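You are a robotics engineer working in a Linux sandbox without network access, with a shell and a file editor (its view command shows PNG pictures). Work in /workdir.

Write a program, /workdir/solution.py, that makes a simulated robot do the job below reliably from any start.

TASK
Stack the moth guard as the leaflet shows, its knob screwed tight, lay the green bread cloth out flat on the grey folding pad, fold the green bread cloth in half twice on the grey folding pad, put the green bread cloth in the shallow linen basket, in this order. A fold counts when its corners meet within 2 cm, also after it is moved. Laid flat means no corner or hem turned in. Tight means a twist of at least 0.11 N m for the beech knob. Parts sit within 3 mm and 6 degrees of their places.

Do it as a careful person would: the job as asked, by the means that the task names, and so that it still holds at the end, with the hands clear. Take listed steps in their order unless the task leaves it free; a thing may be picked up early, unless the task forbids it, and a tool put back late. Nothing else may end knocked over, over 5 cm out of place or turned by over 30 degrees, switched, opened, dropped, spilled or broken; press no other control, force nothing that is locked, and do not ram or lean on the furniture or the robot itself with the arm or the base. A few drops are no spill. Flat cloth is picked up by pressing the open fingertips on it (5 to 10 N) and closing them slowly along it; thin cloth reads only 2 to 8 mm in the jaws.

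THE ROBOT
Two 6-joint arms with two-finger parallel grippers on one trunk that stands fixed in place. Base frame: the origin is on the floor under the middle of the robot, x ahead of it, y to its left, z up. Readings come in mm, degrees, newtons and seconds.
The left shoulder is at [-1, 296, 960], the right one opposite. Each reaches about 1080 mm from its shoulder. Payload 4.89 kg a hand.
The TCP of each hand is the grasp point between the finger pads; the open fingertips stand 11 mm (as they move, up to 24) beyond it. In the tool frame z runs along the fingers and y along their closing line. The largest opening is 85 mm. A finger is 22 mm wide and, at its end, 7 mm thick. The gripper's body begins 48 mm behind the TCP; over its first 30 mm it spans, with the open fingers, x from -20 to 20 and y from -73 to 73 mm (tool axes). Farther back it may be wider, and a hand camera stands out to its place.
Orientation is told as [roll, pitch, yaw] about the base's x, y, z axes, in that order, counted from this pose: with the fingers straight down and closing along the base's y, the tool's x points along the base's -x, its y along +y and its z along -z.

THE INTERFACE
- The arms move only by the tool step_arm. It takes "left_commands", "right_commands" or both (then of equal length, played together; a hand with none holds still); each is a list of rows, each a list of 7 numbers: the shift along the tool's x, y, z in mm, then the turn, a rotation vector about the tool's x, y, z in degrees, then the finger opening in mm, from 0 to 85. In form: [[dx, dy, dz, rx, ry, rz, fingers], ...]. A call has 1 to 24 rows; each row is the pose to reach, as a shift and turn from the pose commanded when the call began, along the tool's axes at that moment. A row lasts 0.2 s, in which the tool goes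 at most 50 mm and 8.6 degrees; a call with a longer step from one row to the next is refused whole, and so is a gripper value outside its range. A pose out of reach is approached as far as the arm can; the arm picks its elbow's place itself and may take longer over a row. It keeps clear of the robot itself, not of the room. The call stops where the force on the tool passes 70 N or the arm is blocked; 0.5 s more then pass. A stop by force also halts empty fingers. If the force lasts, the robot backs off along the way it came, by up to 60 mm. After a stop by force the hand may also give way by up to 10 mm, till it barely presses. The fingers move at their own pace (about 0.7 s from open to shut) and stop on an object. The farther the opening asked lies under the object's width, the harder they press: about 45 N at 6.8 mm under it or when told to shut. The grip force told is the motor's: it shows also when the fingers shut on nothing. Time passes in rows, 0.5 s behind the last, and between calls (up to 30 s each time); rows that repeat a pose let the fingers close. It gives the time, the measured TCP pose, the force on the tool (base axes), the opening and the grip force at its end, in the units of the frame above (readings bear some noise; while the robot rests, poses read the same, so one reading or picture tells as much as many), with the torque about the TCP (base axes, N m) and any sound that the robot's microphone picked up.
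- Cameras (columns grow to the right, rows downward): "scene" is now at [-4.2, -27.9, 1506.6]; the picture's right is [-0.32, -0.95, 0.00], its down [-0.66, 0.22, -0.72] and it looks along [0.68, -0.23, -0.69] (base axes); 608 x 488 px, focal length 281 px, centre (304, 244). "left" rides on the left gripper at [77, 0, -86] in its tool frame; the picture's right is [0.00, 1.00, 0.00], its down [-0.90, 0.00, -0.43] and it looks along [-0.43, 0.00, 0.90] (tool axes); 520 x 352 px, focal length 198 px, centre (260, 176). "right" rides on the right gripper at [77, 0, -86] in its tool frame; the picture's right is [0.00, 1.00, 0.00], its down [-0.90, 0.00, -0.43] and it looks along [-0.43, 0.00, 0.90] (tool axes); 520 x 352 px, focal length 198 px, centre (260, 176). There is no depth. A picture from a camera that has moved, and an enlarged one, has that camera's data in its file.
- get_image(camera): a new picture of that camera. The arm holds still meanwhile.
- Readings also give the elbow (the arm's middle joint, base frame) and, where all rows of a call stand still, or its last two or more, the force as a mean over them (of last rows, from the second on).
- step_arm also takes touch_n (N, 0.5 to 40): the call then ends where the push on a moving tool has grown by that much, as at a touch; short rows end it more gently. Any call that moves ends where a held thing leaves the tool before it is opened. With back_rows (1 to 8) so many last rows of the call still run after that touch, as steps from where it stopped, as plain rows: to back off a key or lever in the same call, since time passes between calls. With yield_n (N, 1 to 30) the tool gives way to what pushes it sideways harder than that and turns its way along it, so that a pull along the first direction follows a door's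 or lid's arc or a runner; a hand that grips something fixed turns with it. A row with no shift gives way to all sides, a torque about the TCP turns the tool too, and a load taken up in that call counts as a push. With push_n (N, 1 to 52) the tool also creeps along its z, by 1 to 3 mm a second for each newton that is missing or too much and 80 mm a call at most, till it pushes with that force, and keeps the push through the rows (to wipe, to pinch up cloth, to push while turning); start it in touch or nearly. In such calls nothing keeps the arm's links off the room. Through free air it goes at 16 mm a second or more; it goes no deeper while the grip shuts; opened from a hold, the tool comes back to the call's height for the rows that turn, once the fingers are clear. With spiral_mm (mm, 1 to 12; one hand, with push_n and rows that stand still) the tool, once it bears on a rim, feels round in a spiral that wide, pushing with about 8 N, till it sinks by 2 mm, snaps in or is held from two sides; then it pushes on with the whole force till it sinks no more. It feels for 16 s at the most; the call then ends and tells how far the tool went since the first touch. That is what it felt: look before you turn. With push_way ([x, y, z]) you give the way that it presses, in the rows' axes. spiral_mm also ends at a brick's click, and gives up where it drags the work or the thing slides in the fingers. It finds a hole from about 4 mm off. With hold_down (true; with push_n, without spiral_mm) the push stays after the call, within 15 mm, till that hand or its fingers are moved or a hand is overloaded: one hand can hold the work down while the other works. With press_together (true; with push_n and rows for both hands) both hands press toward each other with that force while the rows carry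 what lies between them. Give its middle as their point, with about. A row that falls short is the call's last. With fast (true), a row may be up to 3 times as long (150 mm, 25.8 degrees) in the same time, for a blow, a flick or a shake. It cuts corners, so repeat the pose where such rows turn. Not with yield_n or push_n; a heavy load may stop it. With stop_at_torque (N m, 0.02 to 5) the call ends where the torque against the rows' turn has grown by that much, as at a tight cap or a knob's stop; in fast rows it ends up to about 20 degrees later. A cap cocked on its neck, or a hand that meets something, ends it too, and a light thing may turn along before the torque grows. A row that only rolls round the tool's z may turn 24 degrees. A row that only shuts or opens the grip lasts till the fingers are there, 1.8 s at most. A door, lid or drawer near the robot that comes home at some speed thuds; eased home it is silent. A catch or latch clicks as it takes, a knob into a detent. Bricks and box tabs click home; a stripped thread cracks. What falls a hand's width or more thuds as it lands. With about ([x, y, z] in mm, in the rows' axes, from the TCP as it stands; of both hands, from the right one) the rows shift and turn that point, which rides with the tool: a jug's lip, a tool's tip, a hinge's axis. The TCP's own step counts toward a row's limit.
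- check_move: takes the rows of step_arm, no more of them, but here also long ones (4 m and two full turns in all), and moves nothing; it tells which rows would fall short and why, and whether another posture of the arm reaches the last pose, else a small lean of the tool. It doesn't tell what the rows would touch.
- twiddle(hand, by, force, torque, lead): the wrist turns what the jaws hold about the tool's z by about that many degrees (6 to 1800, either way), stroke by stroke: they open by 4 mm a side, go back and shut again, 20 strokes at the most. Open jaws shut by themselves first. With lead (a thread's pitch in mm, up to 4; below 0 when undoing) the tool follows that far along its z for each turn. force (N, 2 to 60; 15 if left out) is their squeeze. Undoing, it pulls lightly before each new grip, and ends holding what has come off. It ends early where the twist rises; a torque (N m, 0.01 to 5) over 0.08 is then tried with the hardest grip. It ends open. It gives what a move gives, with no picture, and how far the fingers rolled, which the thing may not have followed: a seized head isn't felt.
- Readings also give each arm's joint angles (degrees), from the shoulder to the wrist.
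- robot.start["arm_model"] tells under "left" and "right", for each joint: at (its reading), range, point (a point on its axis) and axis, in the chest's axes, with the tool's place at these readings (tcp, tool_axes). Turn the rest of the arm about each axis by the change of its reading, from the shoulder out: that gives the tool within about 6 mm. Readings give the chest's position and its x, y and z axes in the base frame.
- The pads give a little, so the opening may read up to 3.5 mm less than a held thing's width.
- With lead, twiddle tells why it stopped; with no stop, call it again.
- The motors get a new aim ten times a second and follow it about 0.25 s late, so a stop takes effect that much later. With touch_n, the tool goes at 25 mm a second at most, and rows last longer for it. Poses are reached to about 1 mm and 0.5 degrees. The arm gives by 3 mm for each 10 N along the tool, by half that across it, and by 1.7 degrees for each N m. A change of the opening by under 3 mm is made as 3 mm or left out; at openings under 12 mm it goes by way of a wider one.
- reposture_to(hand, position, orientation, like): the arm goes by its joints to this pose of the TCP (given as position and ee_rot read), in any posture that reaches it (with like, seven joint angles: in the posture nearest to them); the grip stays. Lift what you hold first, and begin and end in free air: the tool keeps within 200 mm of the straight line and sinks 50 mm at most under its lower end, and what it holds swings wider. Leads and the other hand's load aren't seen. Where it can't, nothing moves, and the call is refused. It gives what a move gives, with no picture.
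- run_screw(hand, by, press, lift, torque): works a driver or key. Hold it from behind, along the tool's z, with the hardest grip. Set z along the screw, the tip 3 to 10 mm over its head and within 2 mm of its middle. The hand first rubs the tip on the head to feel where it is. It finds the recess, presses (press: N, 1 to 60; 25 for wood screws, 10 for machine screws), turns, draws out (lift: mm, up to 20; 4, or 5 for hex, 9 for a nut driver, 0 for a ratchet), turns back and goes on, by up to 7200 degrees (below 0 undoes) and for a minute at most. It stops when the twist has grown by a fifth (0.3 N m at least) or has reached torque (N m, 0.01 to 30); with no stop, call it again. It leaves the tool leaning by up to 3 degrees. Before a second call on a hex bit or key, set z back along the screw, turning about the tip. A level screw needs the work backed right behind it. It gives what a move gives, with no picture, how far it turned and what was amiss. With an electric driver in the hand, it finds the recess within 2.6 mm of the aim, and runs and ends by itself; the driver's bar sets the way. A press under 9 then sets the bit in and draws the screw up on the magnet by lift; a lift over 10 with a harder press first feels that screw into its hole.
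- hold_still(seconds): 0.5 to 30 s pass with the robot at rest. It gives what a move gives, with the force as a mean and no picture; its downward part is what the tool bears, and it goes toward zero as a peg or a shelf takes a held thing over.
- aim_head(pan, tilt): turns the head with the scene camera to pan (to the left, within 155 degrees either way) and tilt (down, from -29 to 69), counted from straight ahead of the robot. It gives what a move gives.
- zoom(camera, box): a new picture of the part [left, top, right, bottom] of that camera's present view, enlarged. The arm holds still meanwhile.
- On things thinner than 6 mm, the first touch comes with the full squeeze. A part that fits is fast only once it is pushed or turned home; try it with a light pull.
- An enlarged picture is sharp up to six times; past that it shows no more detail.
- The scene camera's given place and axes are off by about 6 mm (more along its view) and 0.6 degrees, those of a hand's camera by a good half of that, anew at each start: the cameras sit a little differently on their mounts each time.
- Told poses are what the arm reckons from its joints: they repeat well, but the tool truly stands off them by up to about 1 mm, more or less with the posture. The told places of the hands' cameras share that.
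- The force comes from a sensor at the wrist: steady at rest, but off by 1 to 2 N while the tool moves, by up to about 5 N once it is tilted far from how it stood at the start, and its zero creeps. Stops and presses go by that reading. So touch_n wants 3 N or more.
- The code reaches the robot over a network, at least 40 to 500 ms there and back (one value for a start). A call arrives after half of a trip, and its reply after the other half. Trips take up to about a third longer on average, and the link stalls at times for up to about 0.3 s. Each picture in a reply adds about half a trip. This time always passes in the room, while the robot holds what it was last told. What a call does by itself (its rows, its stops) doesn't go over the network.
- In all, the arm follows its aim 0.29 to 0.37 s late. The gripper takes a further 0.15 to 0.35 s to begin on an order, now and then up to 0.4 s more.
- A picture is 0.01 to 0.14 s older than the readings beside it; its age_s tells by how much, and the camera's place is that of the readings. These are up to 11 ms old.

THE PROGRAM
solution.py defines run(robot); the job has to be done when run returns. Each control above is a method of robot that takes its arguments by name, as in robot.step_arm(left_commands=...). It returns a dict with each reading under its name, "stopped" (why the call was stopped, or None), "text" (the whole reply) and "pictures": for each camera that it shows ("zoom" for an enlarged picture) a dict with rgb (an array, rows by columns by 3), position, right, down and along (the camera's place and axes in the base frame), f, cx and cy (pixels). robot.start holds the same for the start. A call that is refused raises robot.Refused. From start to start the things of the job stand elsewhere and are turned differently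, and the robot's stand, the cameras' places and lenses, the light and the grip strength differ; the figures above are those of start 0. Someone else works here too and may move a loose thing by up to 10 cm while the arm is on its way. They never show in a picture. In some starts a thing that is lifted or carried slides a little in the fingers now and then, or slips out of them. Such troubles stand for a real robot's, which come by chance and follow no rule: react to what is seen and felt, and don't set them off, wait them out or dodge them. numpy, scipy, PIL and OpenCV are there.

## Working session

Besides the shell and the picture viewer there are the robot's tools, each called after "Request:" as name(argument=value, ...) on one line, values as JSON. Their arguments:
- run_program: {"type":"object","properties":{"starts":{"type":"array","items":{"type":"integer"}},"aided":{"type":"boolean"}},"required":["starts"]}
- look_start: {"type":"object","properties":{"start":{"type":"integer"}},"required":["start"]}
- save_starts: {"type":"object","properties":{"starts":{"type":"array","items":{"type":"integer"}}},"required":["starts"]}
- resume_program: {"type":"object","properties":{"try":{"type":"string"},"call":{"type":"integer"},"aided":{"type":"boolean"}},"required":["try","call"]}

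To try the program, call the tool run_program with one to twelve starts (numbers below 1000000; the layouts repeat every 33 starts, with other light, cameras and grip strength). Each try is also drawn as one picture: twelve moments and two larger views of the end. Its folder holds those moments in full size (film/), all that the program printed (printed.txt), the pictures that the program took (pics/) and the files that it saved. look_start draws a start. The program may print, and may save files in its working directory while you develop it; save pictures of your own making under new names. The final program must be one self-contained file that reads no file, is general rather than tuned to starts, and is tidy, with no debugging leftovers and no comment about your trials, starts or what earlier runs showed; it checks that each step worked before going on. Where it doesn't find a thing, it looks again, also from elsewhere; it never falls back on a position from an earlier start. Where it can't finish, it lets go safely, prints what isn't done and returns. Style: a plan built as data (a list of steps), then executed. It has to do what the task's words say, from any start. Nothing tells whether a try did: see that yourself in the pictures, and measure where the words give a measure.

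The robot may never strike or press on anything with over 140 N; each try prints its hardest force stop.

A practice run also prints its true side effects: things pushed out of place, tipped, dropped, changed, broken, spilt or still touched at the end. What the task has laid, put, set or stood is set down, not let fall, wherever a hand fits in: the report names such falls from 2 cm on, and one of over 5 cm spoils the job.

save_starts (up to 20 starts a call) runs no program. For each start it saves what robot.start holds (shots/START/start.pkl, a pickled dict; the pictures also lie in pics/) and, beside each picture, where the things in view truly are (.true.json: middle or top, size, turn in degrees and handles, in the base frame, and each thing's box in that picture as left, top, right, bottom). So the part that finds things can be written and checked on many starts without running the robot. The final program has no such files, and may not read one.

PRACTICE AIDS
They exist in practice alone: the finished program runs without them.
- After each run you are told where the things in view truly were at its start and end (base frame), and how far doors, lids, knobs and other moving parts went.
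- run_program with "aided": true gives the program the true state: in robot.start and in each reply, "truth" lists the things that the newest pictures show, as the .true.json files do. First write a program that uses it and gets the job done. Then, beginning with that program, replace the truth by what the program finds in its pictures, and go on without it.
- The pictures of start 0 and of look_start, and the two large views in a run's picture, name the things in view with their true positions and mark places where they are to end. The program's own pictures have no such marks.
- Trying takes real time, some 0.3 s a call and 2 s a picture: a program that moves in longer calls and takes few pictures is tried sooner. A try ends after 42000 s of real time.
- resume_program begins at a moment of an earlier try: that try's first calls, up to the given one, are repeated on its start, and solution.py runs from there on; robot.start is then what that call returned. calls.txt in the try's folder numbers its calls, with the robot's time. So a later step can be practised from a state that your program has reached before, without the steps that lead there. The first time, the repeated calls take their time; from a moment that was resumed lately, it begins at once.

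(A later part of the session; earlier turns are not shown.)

View /workdir/view/a.png

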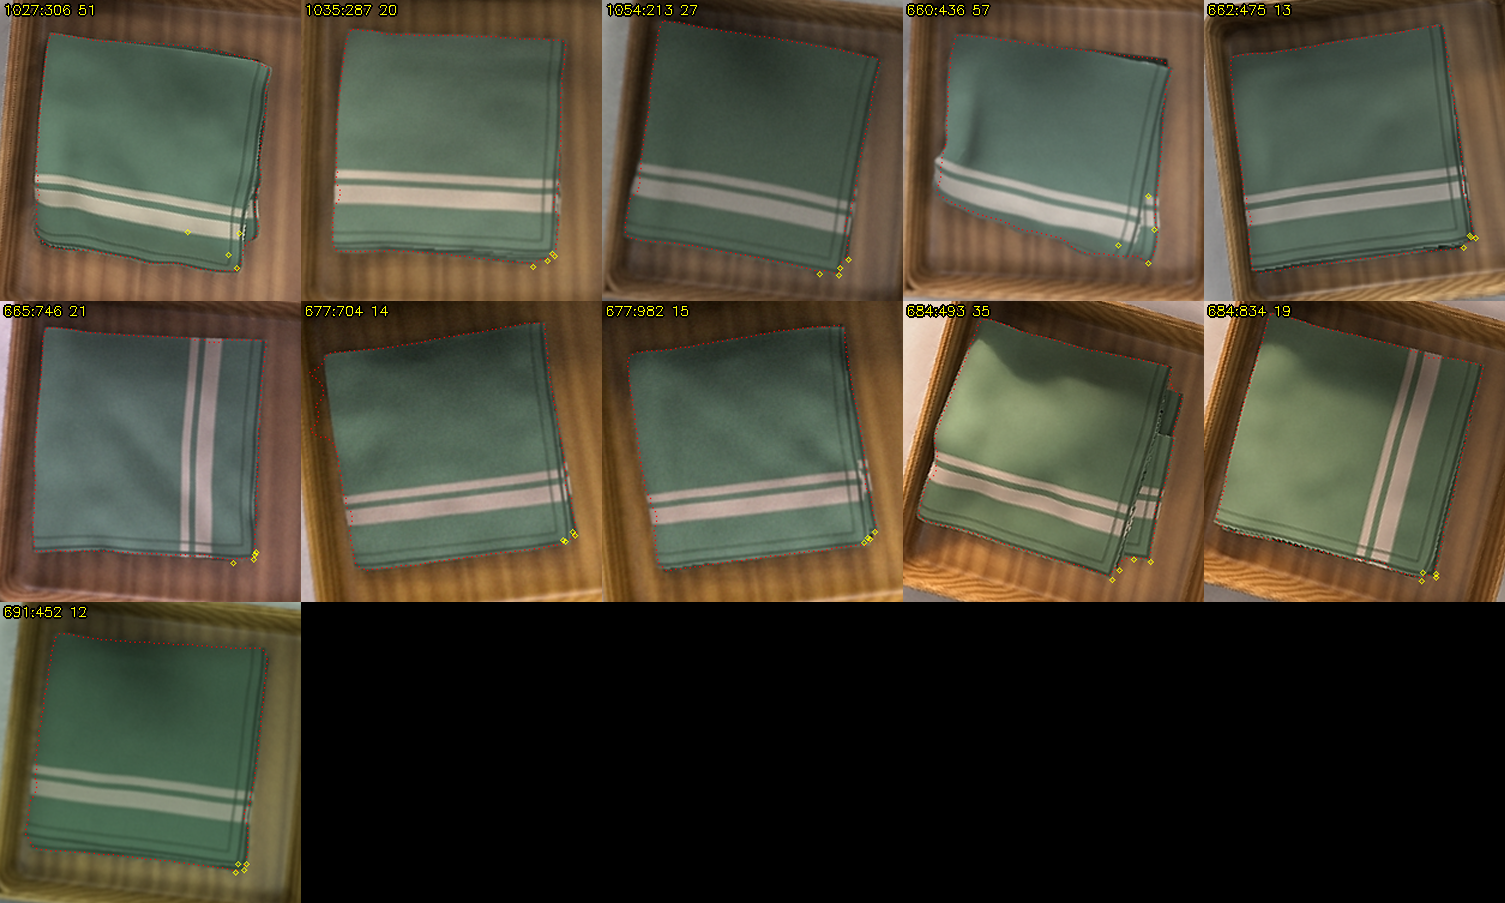

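```bash
cd /workdir && wc -l src/*.py exp/*.py && cat tools/dev.sh tools/final.sh
```

```text
   338 src/a_base.py
   158 src/b_room.py
   226 src/c_see.py
   184 src/d_outline.py
    61 src/dev.py
   415 src/e_guard.py
   449 src/f_cloth.py
   130 src/g_fold.py
    53 src/h_plan.py
     4 exp/_room.py
    12 exp/all.py
    23 exp/c1.py
    59 exp/c2.py
    12 exp/cloth.py
    30 exp/common.py
    36 exp/e1.py
    34 exp/e2.py
    81 exp/e3.py
    80 exp/e4.py
    39 exp/f1.py
    18 exp/f2.py
    32 exp/f3.py
    18 exp/f4.py
    13 exp/f5.py
    62 exp/fc.py
   104 exp/g1.py
    15 exp/g2.py
    35 exp/g3.py
    23 exp/g4.py
    96 exp/log.py
    14 exp/mix.py
   190 exp/old_c_see.py
   355 exp/old_e_guard.py
   361 exp/old_f_cloth.py
   134 exp/old_g_fold.py
    18 exp/s1.py
    25 exp/s2.py
    46 exp/v1.py
  3983 total
#!/bin/bash
cd /workdir; tools/mk.sh src/a_base.py src/c_see.py src/d_outline.py src/b_room.py src/e_guard.py src/f_cloth.py src/g_fold.py src/h_plan.py src/dev.py exp/log.py "$@"; date
#!/bin/bash
cd /workdir; tools/mk.sh src/a_base.py src/c_see.py src/d_outline.py src/b_room.py src/e_guard.py src/f_cloth.py src/g_fold.py src/h_plan.py; date
```

```bash
cd /workdir && cat src/a_base.py src/d_outline.py
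```

```text
import copy
import math
import random
from collections import namedtuple
from contextlib import suppress
from functools import partial
from itertools import permutations

import cv2
import numpy as np
from scipy import ndimage
from scipy.spatial.transform import Rotation

UP = np.array([0.0, 0.0, 1.0])
FINGERS_DOWN = np.diag([-1.0, 1.0, -1.0])
HANDS = ("left", "right")
SIDES = {"left": 1, "right": -1}
BASKET_HEIGHT = 46.0


class Miss(Exception):
    """An attempt at a step did not work out."""


class Slip(Miss):
    """What was between the fingers has left them."""


class Undone(Miss):
    """The result of the step before no longer holds."""


# ---------------------------------------------------------------- geometry

def unit(v):
    v = np.asarray(v, float)
    return v / max(np.linalg.norm(v), 1e-9)


def norm(v):
    return float(np.linalg.norm(v))


def at_height(p, z):
    return np.array([p[0], p[1], z], float)


def heading(deg):
    return np.array([math.cos(math.radians(deg)), math.sin(math.radians(deg)), 0.0])


def bearing(v):
    return math.degrees(math.atan2(v[1], v[0]))


def wrap(deg, period=360.0):
    return (deg + period / 2) % period - period / 2


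def turn(axis, deg):
    return Rotation.from_rotvec(unit(axis) * deg, degrees=True).as_matrix()


def turn_vector(matrix):
    return Rotation.from_matrix(matrix).as_rotvec(degrees=True)


def tool_axes(yaw, lean=0.0, toward=None):
    """Fingers down and turned by yaw, then leaned so that they point toward a bearing."""
    axes = turn(UP, yaw) @ FINGERS_DOWN
    if lean:
        axes = turn(np.cross(heading(yaw if toward is None else toward), UP), lean) @ axes
    return axes


def finger_length(opening):
    """How far the fingertips stand beyond the TCP."""
    return 24 - 13 * (opening / 85) ** 1.9


class Frame:
    """A level frame, turned by a yaw."""

    def __init__(self, centre, yaw):
        self.centre, self.yaw = centre, yaw
        self.x, self.y = heading(yaw), heading(yaw + 90)

    def at(self, x, y, z=0.0):
        return self.centre + x * self.x + y * self.y + z * UP

    def local(self, points):
        return (np.asarray(points)[..., :2] - self.centre[:2]) @ np.array([self.x[:2], self.y[:2]]).T


class Picture:
    """A camera picture with its pinhole model."""

    def __init__(self, data):
        self.rgb = np.ascontiguousarray(data["rgb"])
        self.position = np.array(data["position"], float)
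        self.axes = np.array([unit(data[k]) for k in ("right", "down", "along")])
        self.f = float(data["f"])
        self.centre = np.array([data["cx"], data["cy"]], float) - 0.5
        self.size = np.array(self.rgb.shape[1::-1])
        self.free = np.ones(self.rgb.shape[:2], bool)

    def pixel(self, points):
        local = (np.asarray(points, float) - self.position) @ self.axes.T
        return self.centre + self.f * local[..., :2] / np.maximum(local[..., 2:], 1e-3)

    def box(self, point, radius):
        """The part of the picture that shows a ball."""
        sight = unit(point - self.position)
        marks = self.pixel([point + s * radius * unit(np.cross(sight, a)) for a in self.axes[:2] for s in (1, -1)])
        size = self.size * np.clip((np.ptp(marks, axis=0) / self.size).max(), 1 / 6, 0.98)
        corner = np.clip((marks.min(0) + marks.max(0) - size) / 2, 0, self.size - size)
        return [round(float(v)) for v in (*corner, *(corner + size))]

    def hide_hand(self, p, axes, opening):
        """Marks the pixels that the camera's own gripper covers."""
        half, tip = opening / 2, finger_length(opening)
        blocks = [(12, [(half - 1, tip + 1), (half + 8, tip + 1), (half - 1, tip - 40), (half + 9, tip - 40)]),
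                  (19, [(half + 2, tip - 24), (half + 16, tip - 24), (half - 6, tip - 44), (8, -56), (73, -56)]),
                  (20, [(0, -46), (40, -46), (0, -70), (73, -70)])]
        covered = np.zeros(self.free.shape, np.uint8)
        for depth, outline in blocks:
            for side in (1, -1):
                corners = np.array([(x, side * y, z) for y, z in outline for x in (depth, -depth)])
                cv2.fillConvexPoly(covered, cv2.convexHull(self.pixel(p + corners @ axes.T).astype(np.int32)), 1)
        self.free = covered == 0


# ---------------------------------------------------------------- the arms

class Reach:
    """Inverse kinematics of one arm in the posture that it starts in."""

    def __init__(self, model, chest):
        point, axis = np.array(model["point"], float), np.array(model["axis"], float)
        self.base = point[0] + chest
        self.range = np.array(model["range"], float)
        across = unit(axis[1])
        flat = lambda v: v - across * (v @ across)
        self.upper, self.fore = norm(flat(point[3] - point[1])), norm(flat(point[4] - point[3]))
        self.offset = (point[5] - point[0]) @ across
        self.side = np.sign(self.offset)
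        tcp, along = np.array(model["tcp"], float), np.array(model["tool_axes"], float)[2]
        self.hand = (tcp - point[5]) @ along
        self.wrist = abs((tcp - point[5]) @ unit(axis[5]))

    def solve(self, p, axes):
        """The spare reach in mm and the joint angles, with the places of the wrist."""
        centre = p - self.hand * axes[:, 2]
        d = centre - self.base
        radius = max(norm(d[:2]), abs(self.offset) + 1)
        azimuth = bearing(d) - math.degrees(math.asin(self.offset / radius))
        out, across = heading(azimuth), heading(azimuth + 90)
        w = unit(np.cross(axes[:, 2], across))
        joint = centre - self.wrist * w
        x, z = (joint - self.base) @ out, joint[2] - self.base[2]
        span = math.hypot(x, z)
        cosine = (span ** 2 - self.upper ** 2 - self.fore ** 2) / (2 * self.upper * self.fore)
        elbow = math.acos(np.clip(cosine, -1, 1))
        inner = math.atan2(self.fore * math.sin(elbow), self.upper + self.fore * math.cos(elbow))
        shoulder = 90 - math.degrees(math.atan2(z, x) + inner)
        pitch = shoulder + math.degrees(elbow) + math.degrees(math.atan2(w[2], w @ out))
        roll = 90 - self.side * math.degrees(math.asin(np.clip(axes[:, 2] @ across, -1, 1)))
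        spin = self.side * math.degrees(math.atan2(w @ axes[:, 1], -w @ axes[:, 0]))
        angles = np.array([self.side * azimuth, shoulder, 0, math.degrees(elbow), pitch, roll, spin])
        return self.upper + self.fore - span, angles, centre, joint - self.offset * across

    def margin(self, p, axes):
        """How comfortably a pose is reached; below zero it is not."""
        spare, angles, _, _ = self.solve(np.asarray(p, float), axes)
        room = np.minimum(angles - self.range[:, 0], self.range[:, 1] - angles)[[0, 1, 4, 5, 6]]
        return min(spare - 6, 3 * (room.min() - 4), 3 * (66 - abs(angles[5] - 90)), 3 * (156 - angles[3]))

    def nearest(self, p, axes, spare=4):
        """The place, drawn toward the shoulder as far as it is out of reach."""
        return p + 1.3 * min(0, self.solve(p, axes)[0] - spare) * unit(at_height(p - self.base, 0))

    def between(self, start, end):
        """Poses on the straight line from one pose to another that turn the wrist within its range."""
        ends = []
        for p, axes in (start, end):
            a = self.solve(p, axes)[1]
            ends.append(np.radians([self.side * a[0], a[4] - a[1] - a[3], self.side * (90 - a[5]), self.side * a[6]]))
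        count = math.ceil(np.abs(ends[1] - ends[0]).max() / math.radians(35))
        poses = []
        for t in np.arange(1, count) / max(count, 1):
            azimuth, pitch, roll, spin = ends[0] + t * (ends[1] - ends[0])
            out = heading(math.degrees(azimuth))
            across = np.cross(UP, out)
            w = math.cos(pitch) * out + math.sin(pitch) * UP
            z = math.sin(roll) * across + math.cos(roll) * np.cross(across, w)
            x = -math.cos(spin) * w - math.sin(spin) * np.cross(z, w)
            p, axes = start[0] + t * (end[0] - start[0]), np.column_stack([x, np.cross(z, x), z])
            poses.append((self.nearest(p, axes, 20), axes))
        return poses + [end]

    def balls(self, p, axes, opening):
        """Balls (centre and radius) that cover the hand, its camera and the wrist."""
        tip, half = finger_length(opening), opening / 2
        hand = [(0, 0, -72, 30), (0, 0, -108, 40), (0, 0, -150, 41), (0, 0, -195, 43), (0, 0, -250, 52),
                (50, 0, -100, 13), (82, 0, -97, 22)]
        for s in (1, -1):
            hand += [(6, s * (half + 3), tip - 6, 6), (-6, s * (half + 3), tip - 6, 6), (0, s * half, tip - 20, 11),
                     (0, s * (half + 8), tip - 40, 14), (0, s * (0.7 * half + 22), -42, 20),
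                     (0, s * (0.4 * half + 36), -62, 21)]
        hand = np.array(hand, float)
        _, angles, centre, joint = self.solve(p, axes)
        across = self.offset * heading(self.side * angles[0] + 90)
        wrist = [(*(joint + t * across), 52) for t in (0, 0.5, 1)] + [(*(joint + across + centre) / 2, 44)]
        return np.vstack([np.column_stack([p + hand[:, :3] @ axes.T, hand[:, 3]]), wrist])


class Body:
    """The robot's controls in terms of poses in the base frame."""

    def __init__(self, robot):
        self.robot = robot
        self.state = dict(robot.start)
        chest = np.array(self.state["chest position"], float)
        self.reach = {h: Reach(self.state["arm_model"][h], chest) for h in HANDS}
        self.aim = {h: self.pose(h) for h in HANDS}
        self.opening = {h: min(85.0, self.width(h)) for h in HANDS}
        self.first = {h: (Picture(robot.start["pictures"][h]), self.pose(h), self.width(h)) for h in HANDS}
        self.camera_offset = {h: np.zeros(3) for h in HANDS}
        self.scene = Picture(robot.start["pictures"]["scene"])

    def pose(self, hand):
        angles = self.state[hand + "_ee_rot"]
        axes = Rotation.from_euler("xyz", angles, degrees=True).as_matrix() @ FINGERS_DOWN
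        return np.array(self.state[hand + "_position"], float), axes

    def width(self, hand):
        return float(self.state[hand + "_grip_width"])

    def force(self, hand):
        return np.array(self.state[hand + "_wrist_force"], float)

    def call(self, name, **arguments):
        try:
            reply = getattr(self.robot, name)(**{key: value for key, value in arguments.items() if value is not None})
        except self.robot.Refused as refusal:
            raise Miss(f"{name} was refused: {refusal}") from None
        self.state.update(reply)
        return reply

    def commands(self, poses):
        """Rows for the robot; poses maps a hand to its rows (position, axes, opening)."""
        commands = {}
        for hand, rows in poses.items():
            p0, axes0 = self.aim[hand]
            commands[hand + "_commands"] = [
                [round(float(v), 3) for v in (*(axes0.T @ (p - p0)), *turn_vector(axes0.T @ axes), opening)]
                for p, axes, opening in rows]
        return commands

    def reaches(self, hand, way):
        """Whether the robot reckons that a hand gets through some waypoints."""
        return f"{hand} hand would fall short" not in self.call("check_move", **self.commands({hand: way}))

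    def play(self, poses, **options):
        """Moves through rows in one call."""
        reply = self.call("step_arm", **self.commands(poses), **options)
        bent = reply["stopped"] or any(k in options for k in ("push_n", "yield_n"))
        for hand, rows in poses.items():
            p, axes, self.opening[hand] = rows[-1]
            here, facing = self.pose(hand)
            astray = norm(here - p) > 3 or norm(turn_vector(facing.T @ axes)) > 2
            self.aim[hand] = (here, facing) if bent or astray else (np.array(p, float), axes)
        if reply["stopped"] and "asked" not in reply["stopped"]:
            raise (Slip if "left the tool" in reply["stopped"] else Miss)(reply["stopped"])
        return reply

    def travel(self, ways, pace=42.0, **options):
        """Moves hands together through waypoints (position, axes, opening); None keeps a value."""
        last = {h: (*self.aim[h], self.opening[h]) for h in ways}
        rows = {h: [] for h in ways}
        for leg in range(max(map(len, ways.values()))):
            goal = {h: tuple(old if new is None else new for old, new in zip(last[h], way[min(leg, len(way) - 1)]))
                    for h, way in ways.items()}
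            swing = {h: turn_vector(last[h][1].T @ goal[h][1]) for h in ways}
            count = 1
            for h in ways:
                shift = norm(goal[h][0] - last[h][0])
                spin = 22 if shift < 1e-3 and norm(swing[h][:2]) < 1e-3 else 8
                count = max(count, math.ceil(max(shift / pace, norm(swing[h]) / spin) - 1e-6))
            for h in ways:
                for t in np.arange(1, count + 1) / count:
                    rows[h].append((last[h][0] + t * (goal[h][0] - last[h][0]),
                                    last[h][1] @ Rotation.from_rotvec(t * swing[h], degrees=True).as_matrix(),
                                    goal[h][2]))
            last = goal
        total = len(next(iter(rows.values())))
        chunk = math.ceil(total / math.ceil(total / 24))
        for first in range(0, total, chunk):
            reply = self.play({h: r[first:first + chunk] for h, r in rows.items()}, **options)
            if reply["stopped"]:
                break
            if any(norm(self.pose(h)[0] - r[first:first + chunk][-1][0]) > 20 for h, r in rows.items()):
                raise Miss("a hand did not reach its place")
        return reply

    def route(self, hand, stops):
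        """Waypoints through the stops (position, axes, opening) that keep the wrist within its range."""
        way, last = [], self.aim[hand]
        for p, axes, opening in stops:
            goal = (last[0] if p is None else p, last[1] if axes is None else axes)
            way += [(*pose, opening) for pose in self.reach[hand].between(last, goal)]
            last = goal
        return way

    def go(self, hand, p=None, axes=None, opening=None, **options):
        return self.travel({hand: self.route(hand, [(p, axes, opening)])}, **options)

    def camera(self, hand, pose):
        """Where a hand's camera is, and its axes, with the tool at a pose."""
        picture, (p, axes), _ = self.first[hand]
        change = pose[1] @ axes.T
        return pose[0] + change @ (picture.position - p) + pose[1] @ self.camera_offset[hand], picture.axes @ change.T

    def look(self, camera, point=None, radius=None):
        """A new picture, enlarged round a point if one is given."""
        whole = self.scene
        if camera in HANDS:
            p, axes = self.pose(camera)
            whole = copy.copy(self.first[camera][0])
            whole.position, whole.axes = self.camera(camera, (p, axes))
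        if point is None:
            picture = Picture(self.call("get_image", camera=camera)["pictures"][camera])
        else:
            picture = Picture(self.call("zoom", camera=camera, box=whole.box(point, radius))["pictures"]["zoom"])
        if camera in HANDS:
            picture.position += axes @ self.camera_offset[camera]
            picture.hide_hand(p, axes, self.width(camera))
        return picture


# ---------------------------------------------------------------- seeing the cloth

class Corner:
    """A true corner of the cloth with the hems that leave it, anticlockwise (+1) and clockwise (-1)."""

    def __init__(self, tip, hems):
        self.tip, self.hems = tip, hems
        self.way = {s: unit(h[min(len(h) - 1, 22)] - tip) for s, h in hems.items()}
        self.inward = unit(self.way[1] + self.way[-1])
        self.length = {s: 2.0 * (len(h) - 1) for s, h in hems.items()}


class Outline:
    """The cloth from above: its rim every 2 mm, which parts of that are hem, and its true corners."""

    def __init__(self, picture, centre):
        plan = self.plan = Plan(picture, centre, 340)
        light, over_red, over_blue = log_colours(plan.rgb)
        green = over_red + 0.45 * over_blue
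        middle = plan.seen & (np.abs(plan.xy - centre[:2]).max(-1) < 215)
        plain = np.percentile(green[plan.seen], 35)
        tinted = green[middle & (green > plain + 0.14)]
        full = np.median(tinted) if tinted.size > 500 else plain + 0.3
        self.green = (green - plain) / (full - plain)
        self.light = light
        dyed = opened((self.green > 0.45) & plan.seen, 1)
        dyed = ndimage.binary_propagation(opened(self.green > 0.7, 4) & plan.seen, mask=closed(dyed, 9)) & dyed
        self.mask = ndimage.binary_fill_holes(largest(closed(dyed, 13)))
        self.area = float(self.mask.sum())
        self.corners = []
        if self.area < 3000:
            return
        self.whole = not (ndimage.binary_dilation(self.mask, iterations=3) & ~plan.seen).any()
        self.middle = plan.xy[self.mask].mean(0)
        self.stripes = self.mask & opened(self.green < 0.4, 2)
        self.rim = self._trace()
        self.hem = self._hem_contrast()
        self.corners = self._find_corners()

    def _trace(self):
        found, _ = cv2.findContours(self.mask.astype(np.uint8), cv2.RETR_EXTERNAL, cv2.CHAIN_APPROX_NONE)
        rim = found[0][:, 0].astype(float)
        if cv2.contourArea(found[0], True) < 0:
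            rim = rim[::-1]
        rim = ndimage.gaussian_filter1d(rim, 1.5, axis=0, mode="wrap")
        loop = np.vstack([rim, rim[:1]])
        run = np.r_[0, np.cumsum(np.linalg.norm(np.diff(loop, axis=0), axis=1))]
        marks = np.linspace(0, run[-1], int(run[-1] / 2), endpoint=False)
        return np.stack([np.interp(marks, run, loop[:, k]) for k in (0, 1)], -1) + self.plan.origin

    def _hem_contrast(self):
        """How plainly the stitched line of a hem runs beside each point of the rim."""
        smooth = ndimage.gaussian_filter1d(self.rim, 2.0, axis=0, mode="wrap")
        ahead = np.roll(smooth, -2, 0) - np.roll(smooth, 2, 0)
        inward = left_of(ahead) / np.maximum(np.linalg.norm(ahead, axis=1, keepdims=True), 1e-6)
        depths = np.arange(2.0, 18.1, 0.5)
        strip = sample(self.light, smooth[:, None] + inward[:, None] * depths[:, None] - self.plan.origin)
        line = np.minimum(strip[:, :-14], strip[:, 14:]) - strip[:, 7:-7]
        line = ndimage.median_filter(ndimage.maximum_filter1d(line, 3, axis=1), (9, 1), mode="wrap")
        return line.max(1)

    def _find_corners(self):
        rim, count = self.rim, len(self.rim)
        ahead, behind = np.roll(rim, -12, 0) - np.roll(rim, -2, 0), np.roll(rim, 2, 0) - np.roll(rim, 12, 0)
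        bend = np.degrees(np.arctan2((left_of(behind) * ahead).sum(1), (behind * ahead).sum(1)))
        jut = np.linalg.norm(rim - (np.roll(rim, 6, 0) + np.roll(rim, -6, 0)) / 2, axis=1) * np.sign(bend)
        peaks = np.flatnonzero((jut == ndimage.maximum_filter1d(jut, 15, mode="wrap")) & (bend > 58) & (bend < 122))
        kinks = (np.abs(bend) > 33) & (np.abs(jut) == ndimage.maximum_filter1d(np.abs(jut), 9, mode="wrap"))
        hemmed = self.hem > 0.035
        lost = ~ndimage.minimum_filter1d(ndimage.maximum_filter1d(hemmed, 13, mode="wrap"), 13, mode="wrap")
        corners = []
        for peak in peaks:
            hems = {}
            for sense in (1, -1):
                order = (peak + sense * np.arange(min(count - 1, 190))) % count
                stops = np.flatnonzero((kinks | lost)[order[8:]])
                end = 8 + stops[0] if len(stops) else len(order) - 1
                near = np.flatnonzero(kinks[order[end:end + 8]])
                end += near[0] if len(near) else 0
                if end >= 16 and hemmed[order[7:16]].mean() > 0.6:
                    hems[sense] = rim[order[:end + 1]]
            if len(hems) == 2:
                corner = Corner(rim[peak], hems)
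                spot = np.linalg.norm(self.plan.xy - corner.tip - 52 * corner.inward, axis=-1) < 36
                if self.stripes[spot].mean() > 0.06:
                    corners.append(corner)
        return corners


class Quad:
    """Four straight sides fitted to an outline. Seen toward a bearing, its corners are listed anticlockwise
    from the near left one, and its sides from the near one."""

    def __init__(self, outline, toward):
        rim = outline.rim
        yaw = toward + wrap(cv2.minAreaRect(rim.astype(np.float32))[2] - toward, 90)
        normals = np.array([heading(yaw + turned)[:2] for turned in (180, 270, 0, 90)])
        offsets = (rim @ normals.T).max(0)
        for _ in range(6):
            apart = rim @ normals.T - offsets
            owner = np.argmax(apart, 1)
            for k in range(4):
                weights = (owner == k) / (1 + (apart[:, k] / 4) ** 2) + 1e-9
                across = np.linalg.eigh(np.cov(rim.T, aweights=weights, bias=True))[1][:, 0]
                normals[k] = across * np.sign(across @ normals[k])
                offsets[k] = np.average(rim, 0, weights) @ normals[k]
        self.corners = np.array([at_height(np.linalg.lstsq(normals[[k - 1, k]], offsets[[k - 1, k]], rcond=None)[0],
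                                           outline.plan.z) for k in range(4)])
        self.sides = np.linalg.norm(np.roll(self.corners, -1, 0) - self.corners, axis=1)
        self.middle = self.corners.mean(0)
        self.yaw = bearing(self.corners[0] - self.corners[1]) - 90
        self.skew = abs(norm(self.corners[0] - self.corners[2]) - norm(self.corners[1] - self.corners[3]))
        self.tips = np.array([at_height(self._tip(rim, corner[:2]), outline.plan.z) for corner in self.corners])
        self.blunt = np.array([np.linalg.norm(rim - tip[:2], axis=1).min() for tip in self.tips])
        self.ragged = np.abs((rim @ normals.T - offsets).max(1)).max()
        self.hems = [((outline.hem > 0.035) & (owner == k)).sum() / (1 + (owner == k).sum()) for k in range(4)]

    @staticmethod
    def _tip(rim, corner):
        """Where the stretches of the rim on both sides of a corner would meet."""
        nearest = np.argmin(np.linalg.norm(rim - corner, axis=1))
        runs = [rim[(nearest + sense * np.arange(9, 32)) % len(rim)] for sense in (1, -1)]
        normals = [np.linalg.eigh(np.cov(run.T))[1][:, 0] for run in runs]
        return corner + np.linalg.lstsq(normals, [n @ (run.mean(0) - corner) for n, run in zip(normals, runs)], 0.2)[0]


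def cloth_edge(picture, start, end, outward, within):
    """How far outward of a line on the table the cloth's edge runs."""
    offsets = np.arange(-within, within, 0.5)
    pixels = picture.pixel(np.linspace(start, end, 25)[:, None] + offsets[:, None] * outward)
    seen = sample(np.pad(picture.free, 1).astype(float), pixels + 1) > 0.99
    green = np.where(seen, sample(tint(picture.rgb, "green"), pixels), np.nan)[:, seen.any(0)]
    if green.shape[1] > 20:
        green = np.nanpercentile(green, 65, axis=0)
        dyed = ndimage.binary_opening(green > np.percentile(green, 93) - 0.17, iterations=3)
        if dyed.any() and not dyed[-8:].any():
            return offsets[seen.any(0)][dyed].max()
    raise Miss("the edge of the cloth is not where it should be")


def near_corner(picture, guess, yaw, side):
    """Where the cloth's near corner on a side lies, seen toward a bearing."""
    ahead, outward = heading(yaw), side * heading(yaw + 90)
    for first, last, within in ((20, 70, 45), (6, 30, 16)):
        guess = guess + outward * cloth_edge(picture, guess + first * ahead, guess + last * ahead, outward, within)
        guess = guess - ahead * cloth_edge(picture, guess - 5 * outward, guess - 0.8 * last * outward, -ahead, within)
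    return guess


def silhouette(picture):
    """The pixels that show the hanging cloth."""
    green, over_red = tint(picture.rgb, "green"), log_colours(picture.rgb)[1]
    plain, full = np.percentile(green[picture.free], (50, 96))
    dyed = (green > plain + max(0.11, 0.42 * (full - plain))) & (over_red > np.median(over_red[picture.free]) + 0.04)
    dyed = opened(dyed & picture.free, 1)
    linked = cv2.dilate(dyed.astype(np.uint8), disc(12))
    return closed(dyed & ndimage.binary_propagation(opened(closed(dyed, 3), 12), mask=linked), 11)


def lowest_tip(pictures, grip, floor):
    """The lowest tip of the cloth that hangs under a grip, or None. One of the pictures may miss it edge-on."""
    gaps = [cv2.distanceTransform((~np.pad(silhouette(p), 200)).astype(np.uint8), cv2.DIST_L2, 5) / p.f for p in pictures]
    upward = UP + 0.15 * unit(at_height(grip - pictures[-1].position, 0))
    low, high = at_height(grip - 150, floor), grip + [150, 150, -70]
    for cell in (4.0, 1.0):
        points = np.stack(np.meshgrid(*(np.arange(a, b, cell) for a, b in zip(low, high))), -1).reshape(-1, 3)
        apart = np.sort([sample(gap, picture.pixel(points) + 200) * np.linalg.norm(points - picture.position, axis=1)
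                         for picture, gap in zip(pictures, gaps)], axis=0)
        astray = np.maximum(0, apart[1] - cell) + np.maximum(0, apart[2] - 28)
        best = np.argmin(points @ upward + 0.7 * apart.sum(0) + 3 * astray)
        low, high = points[best] - 14, points[best] + 14
    return points[best] if astray[best] < 10 else None


def sheet_cover(picture, left, right):
    """How much of a cloth's lower part is seen under each of two grips that hold it up."""
    across, down = np.meshgrid(np.arange(-220, 221, 4.0), np.arange(0, 430, 4.0))
    points = (left + right) / 2 + across[..., None] * unit(right - left) - down[..., None] * UP
    green = sample(blurred(tint(picture.rgb, "green"), 1.5), picture.pixel(points))
    plain, full = np.median(green[down > 370]), np.percentile(green[(np.abs(across) < 90) & (np.abs(down - 70) < 35)], 60)
    cloth = closed(opened(green > plain + max(0.1, (full - plain) / 2), 1), 6)
    return min(cloth[(np.abs(across - 95 * side) < 28) & (np.abs(down - 215) < 35)].mean() for side in (1, -1))
```

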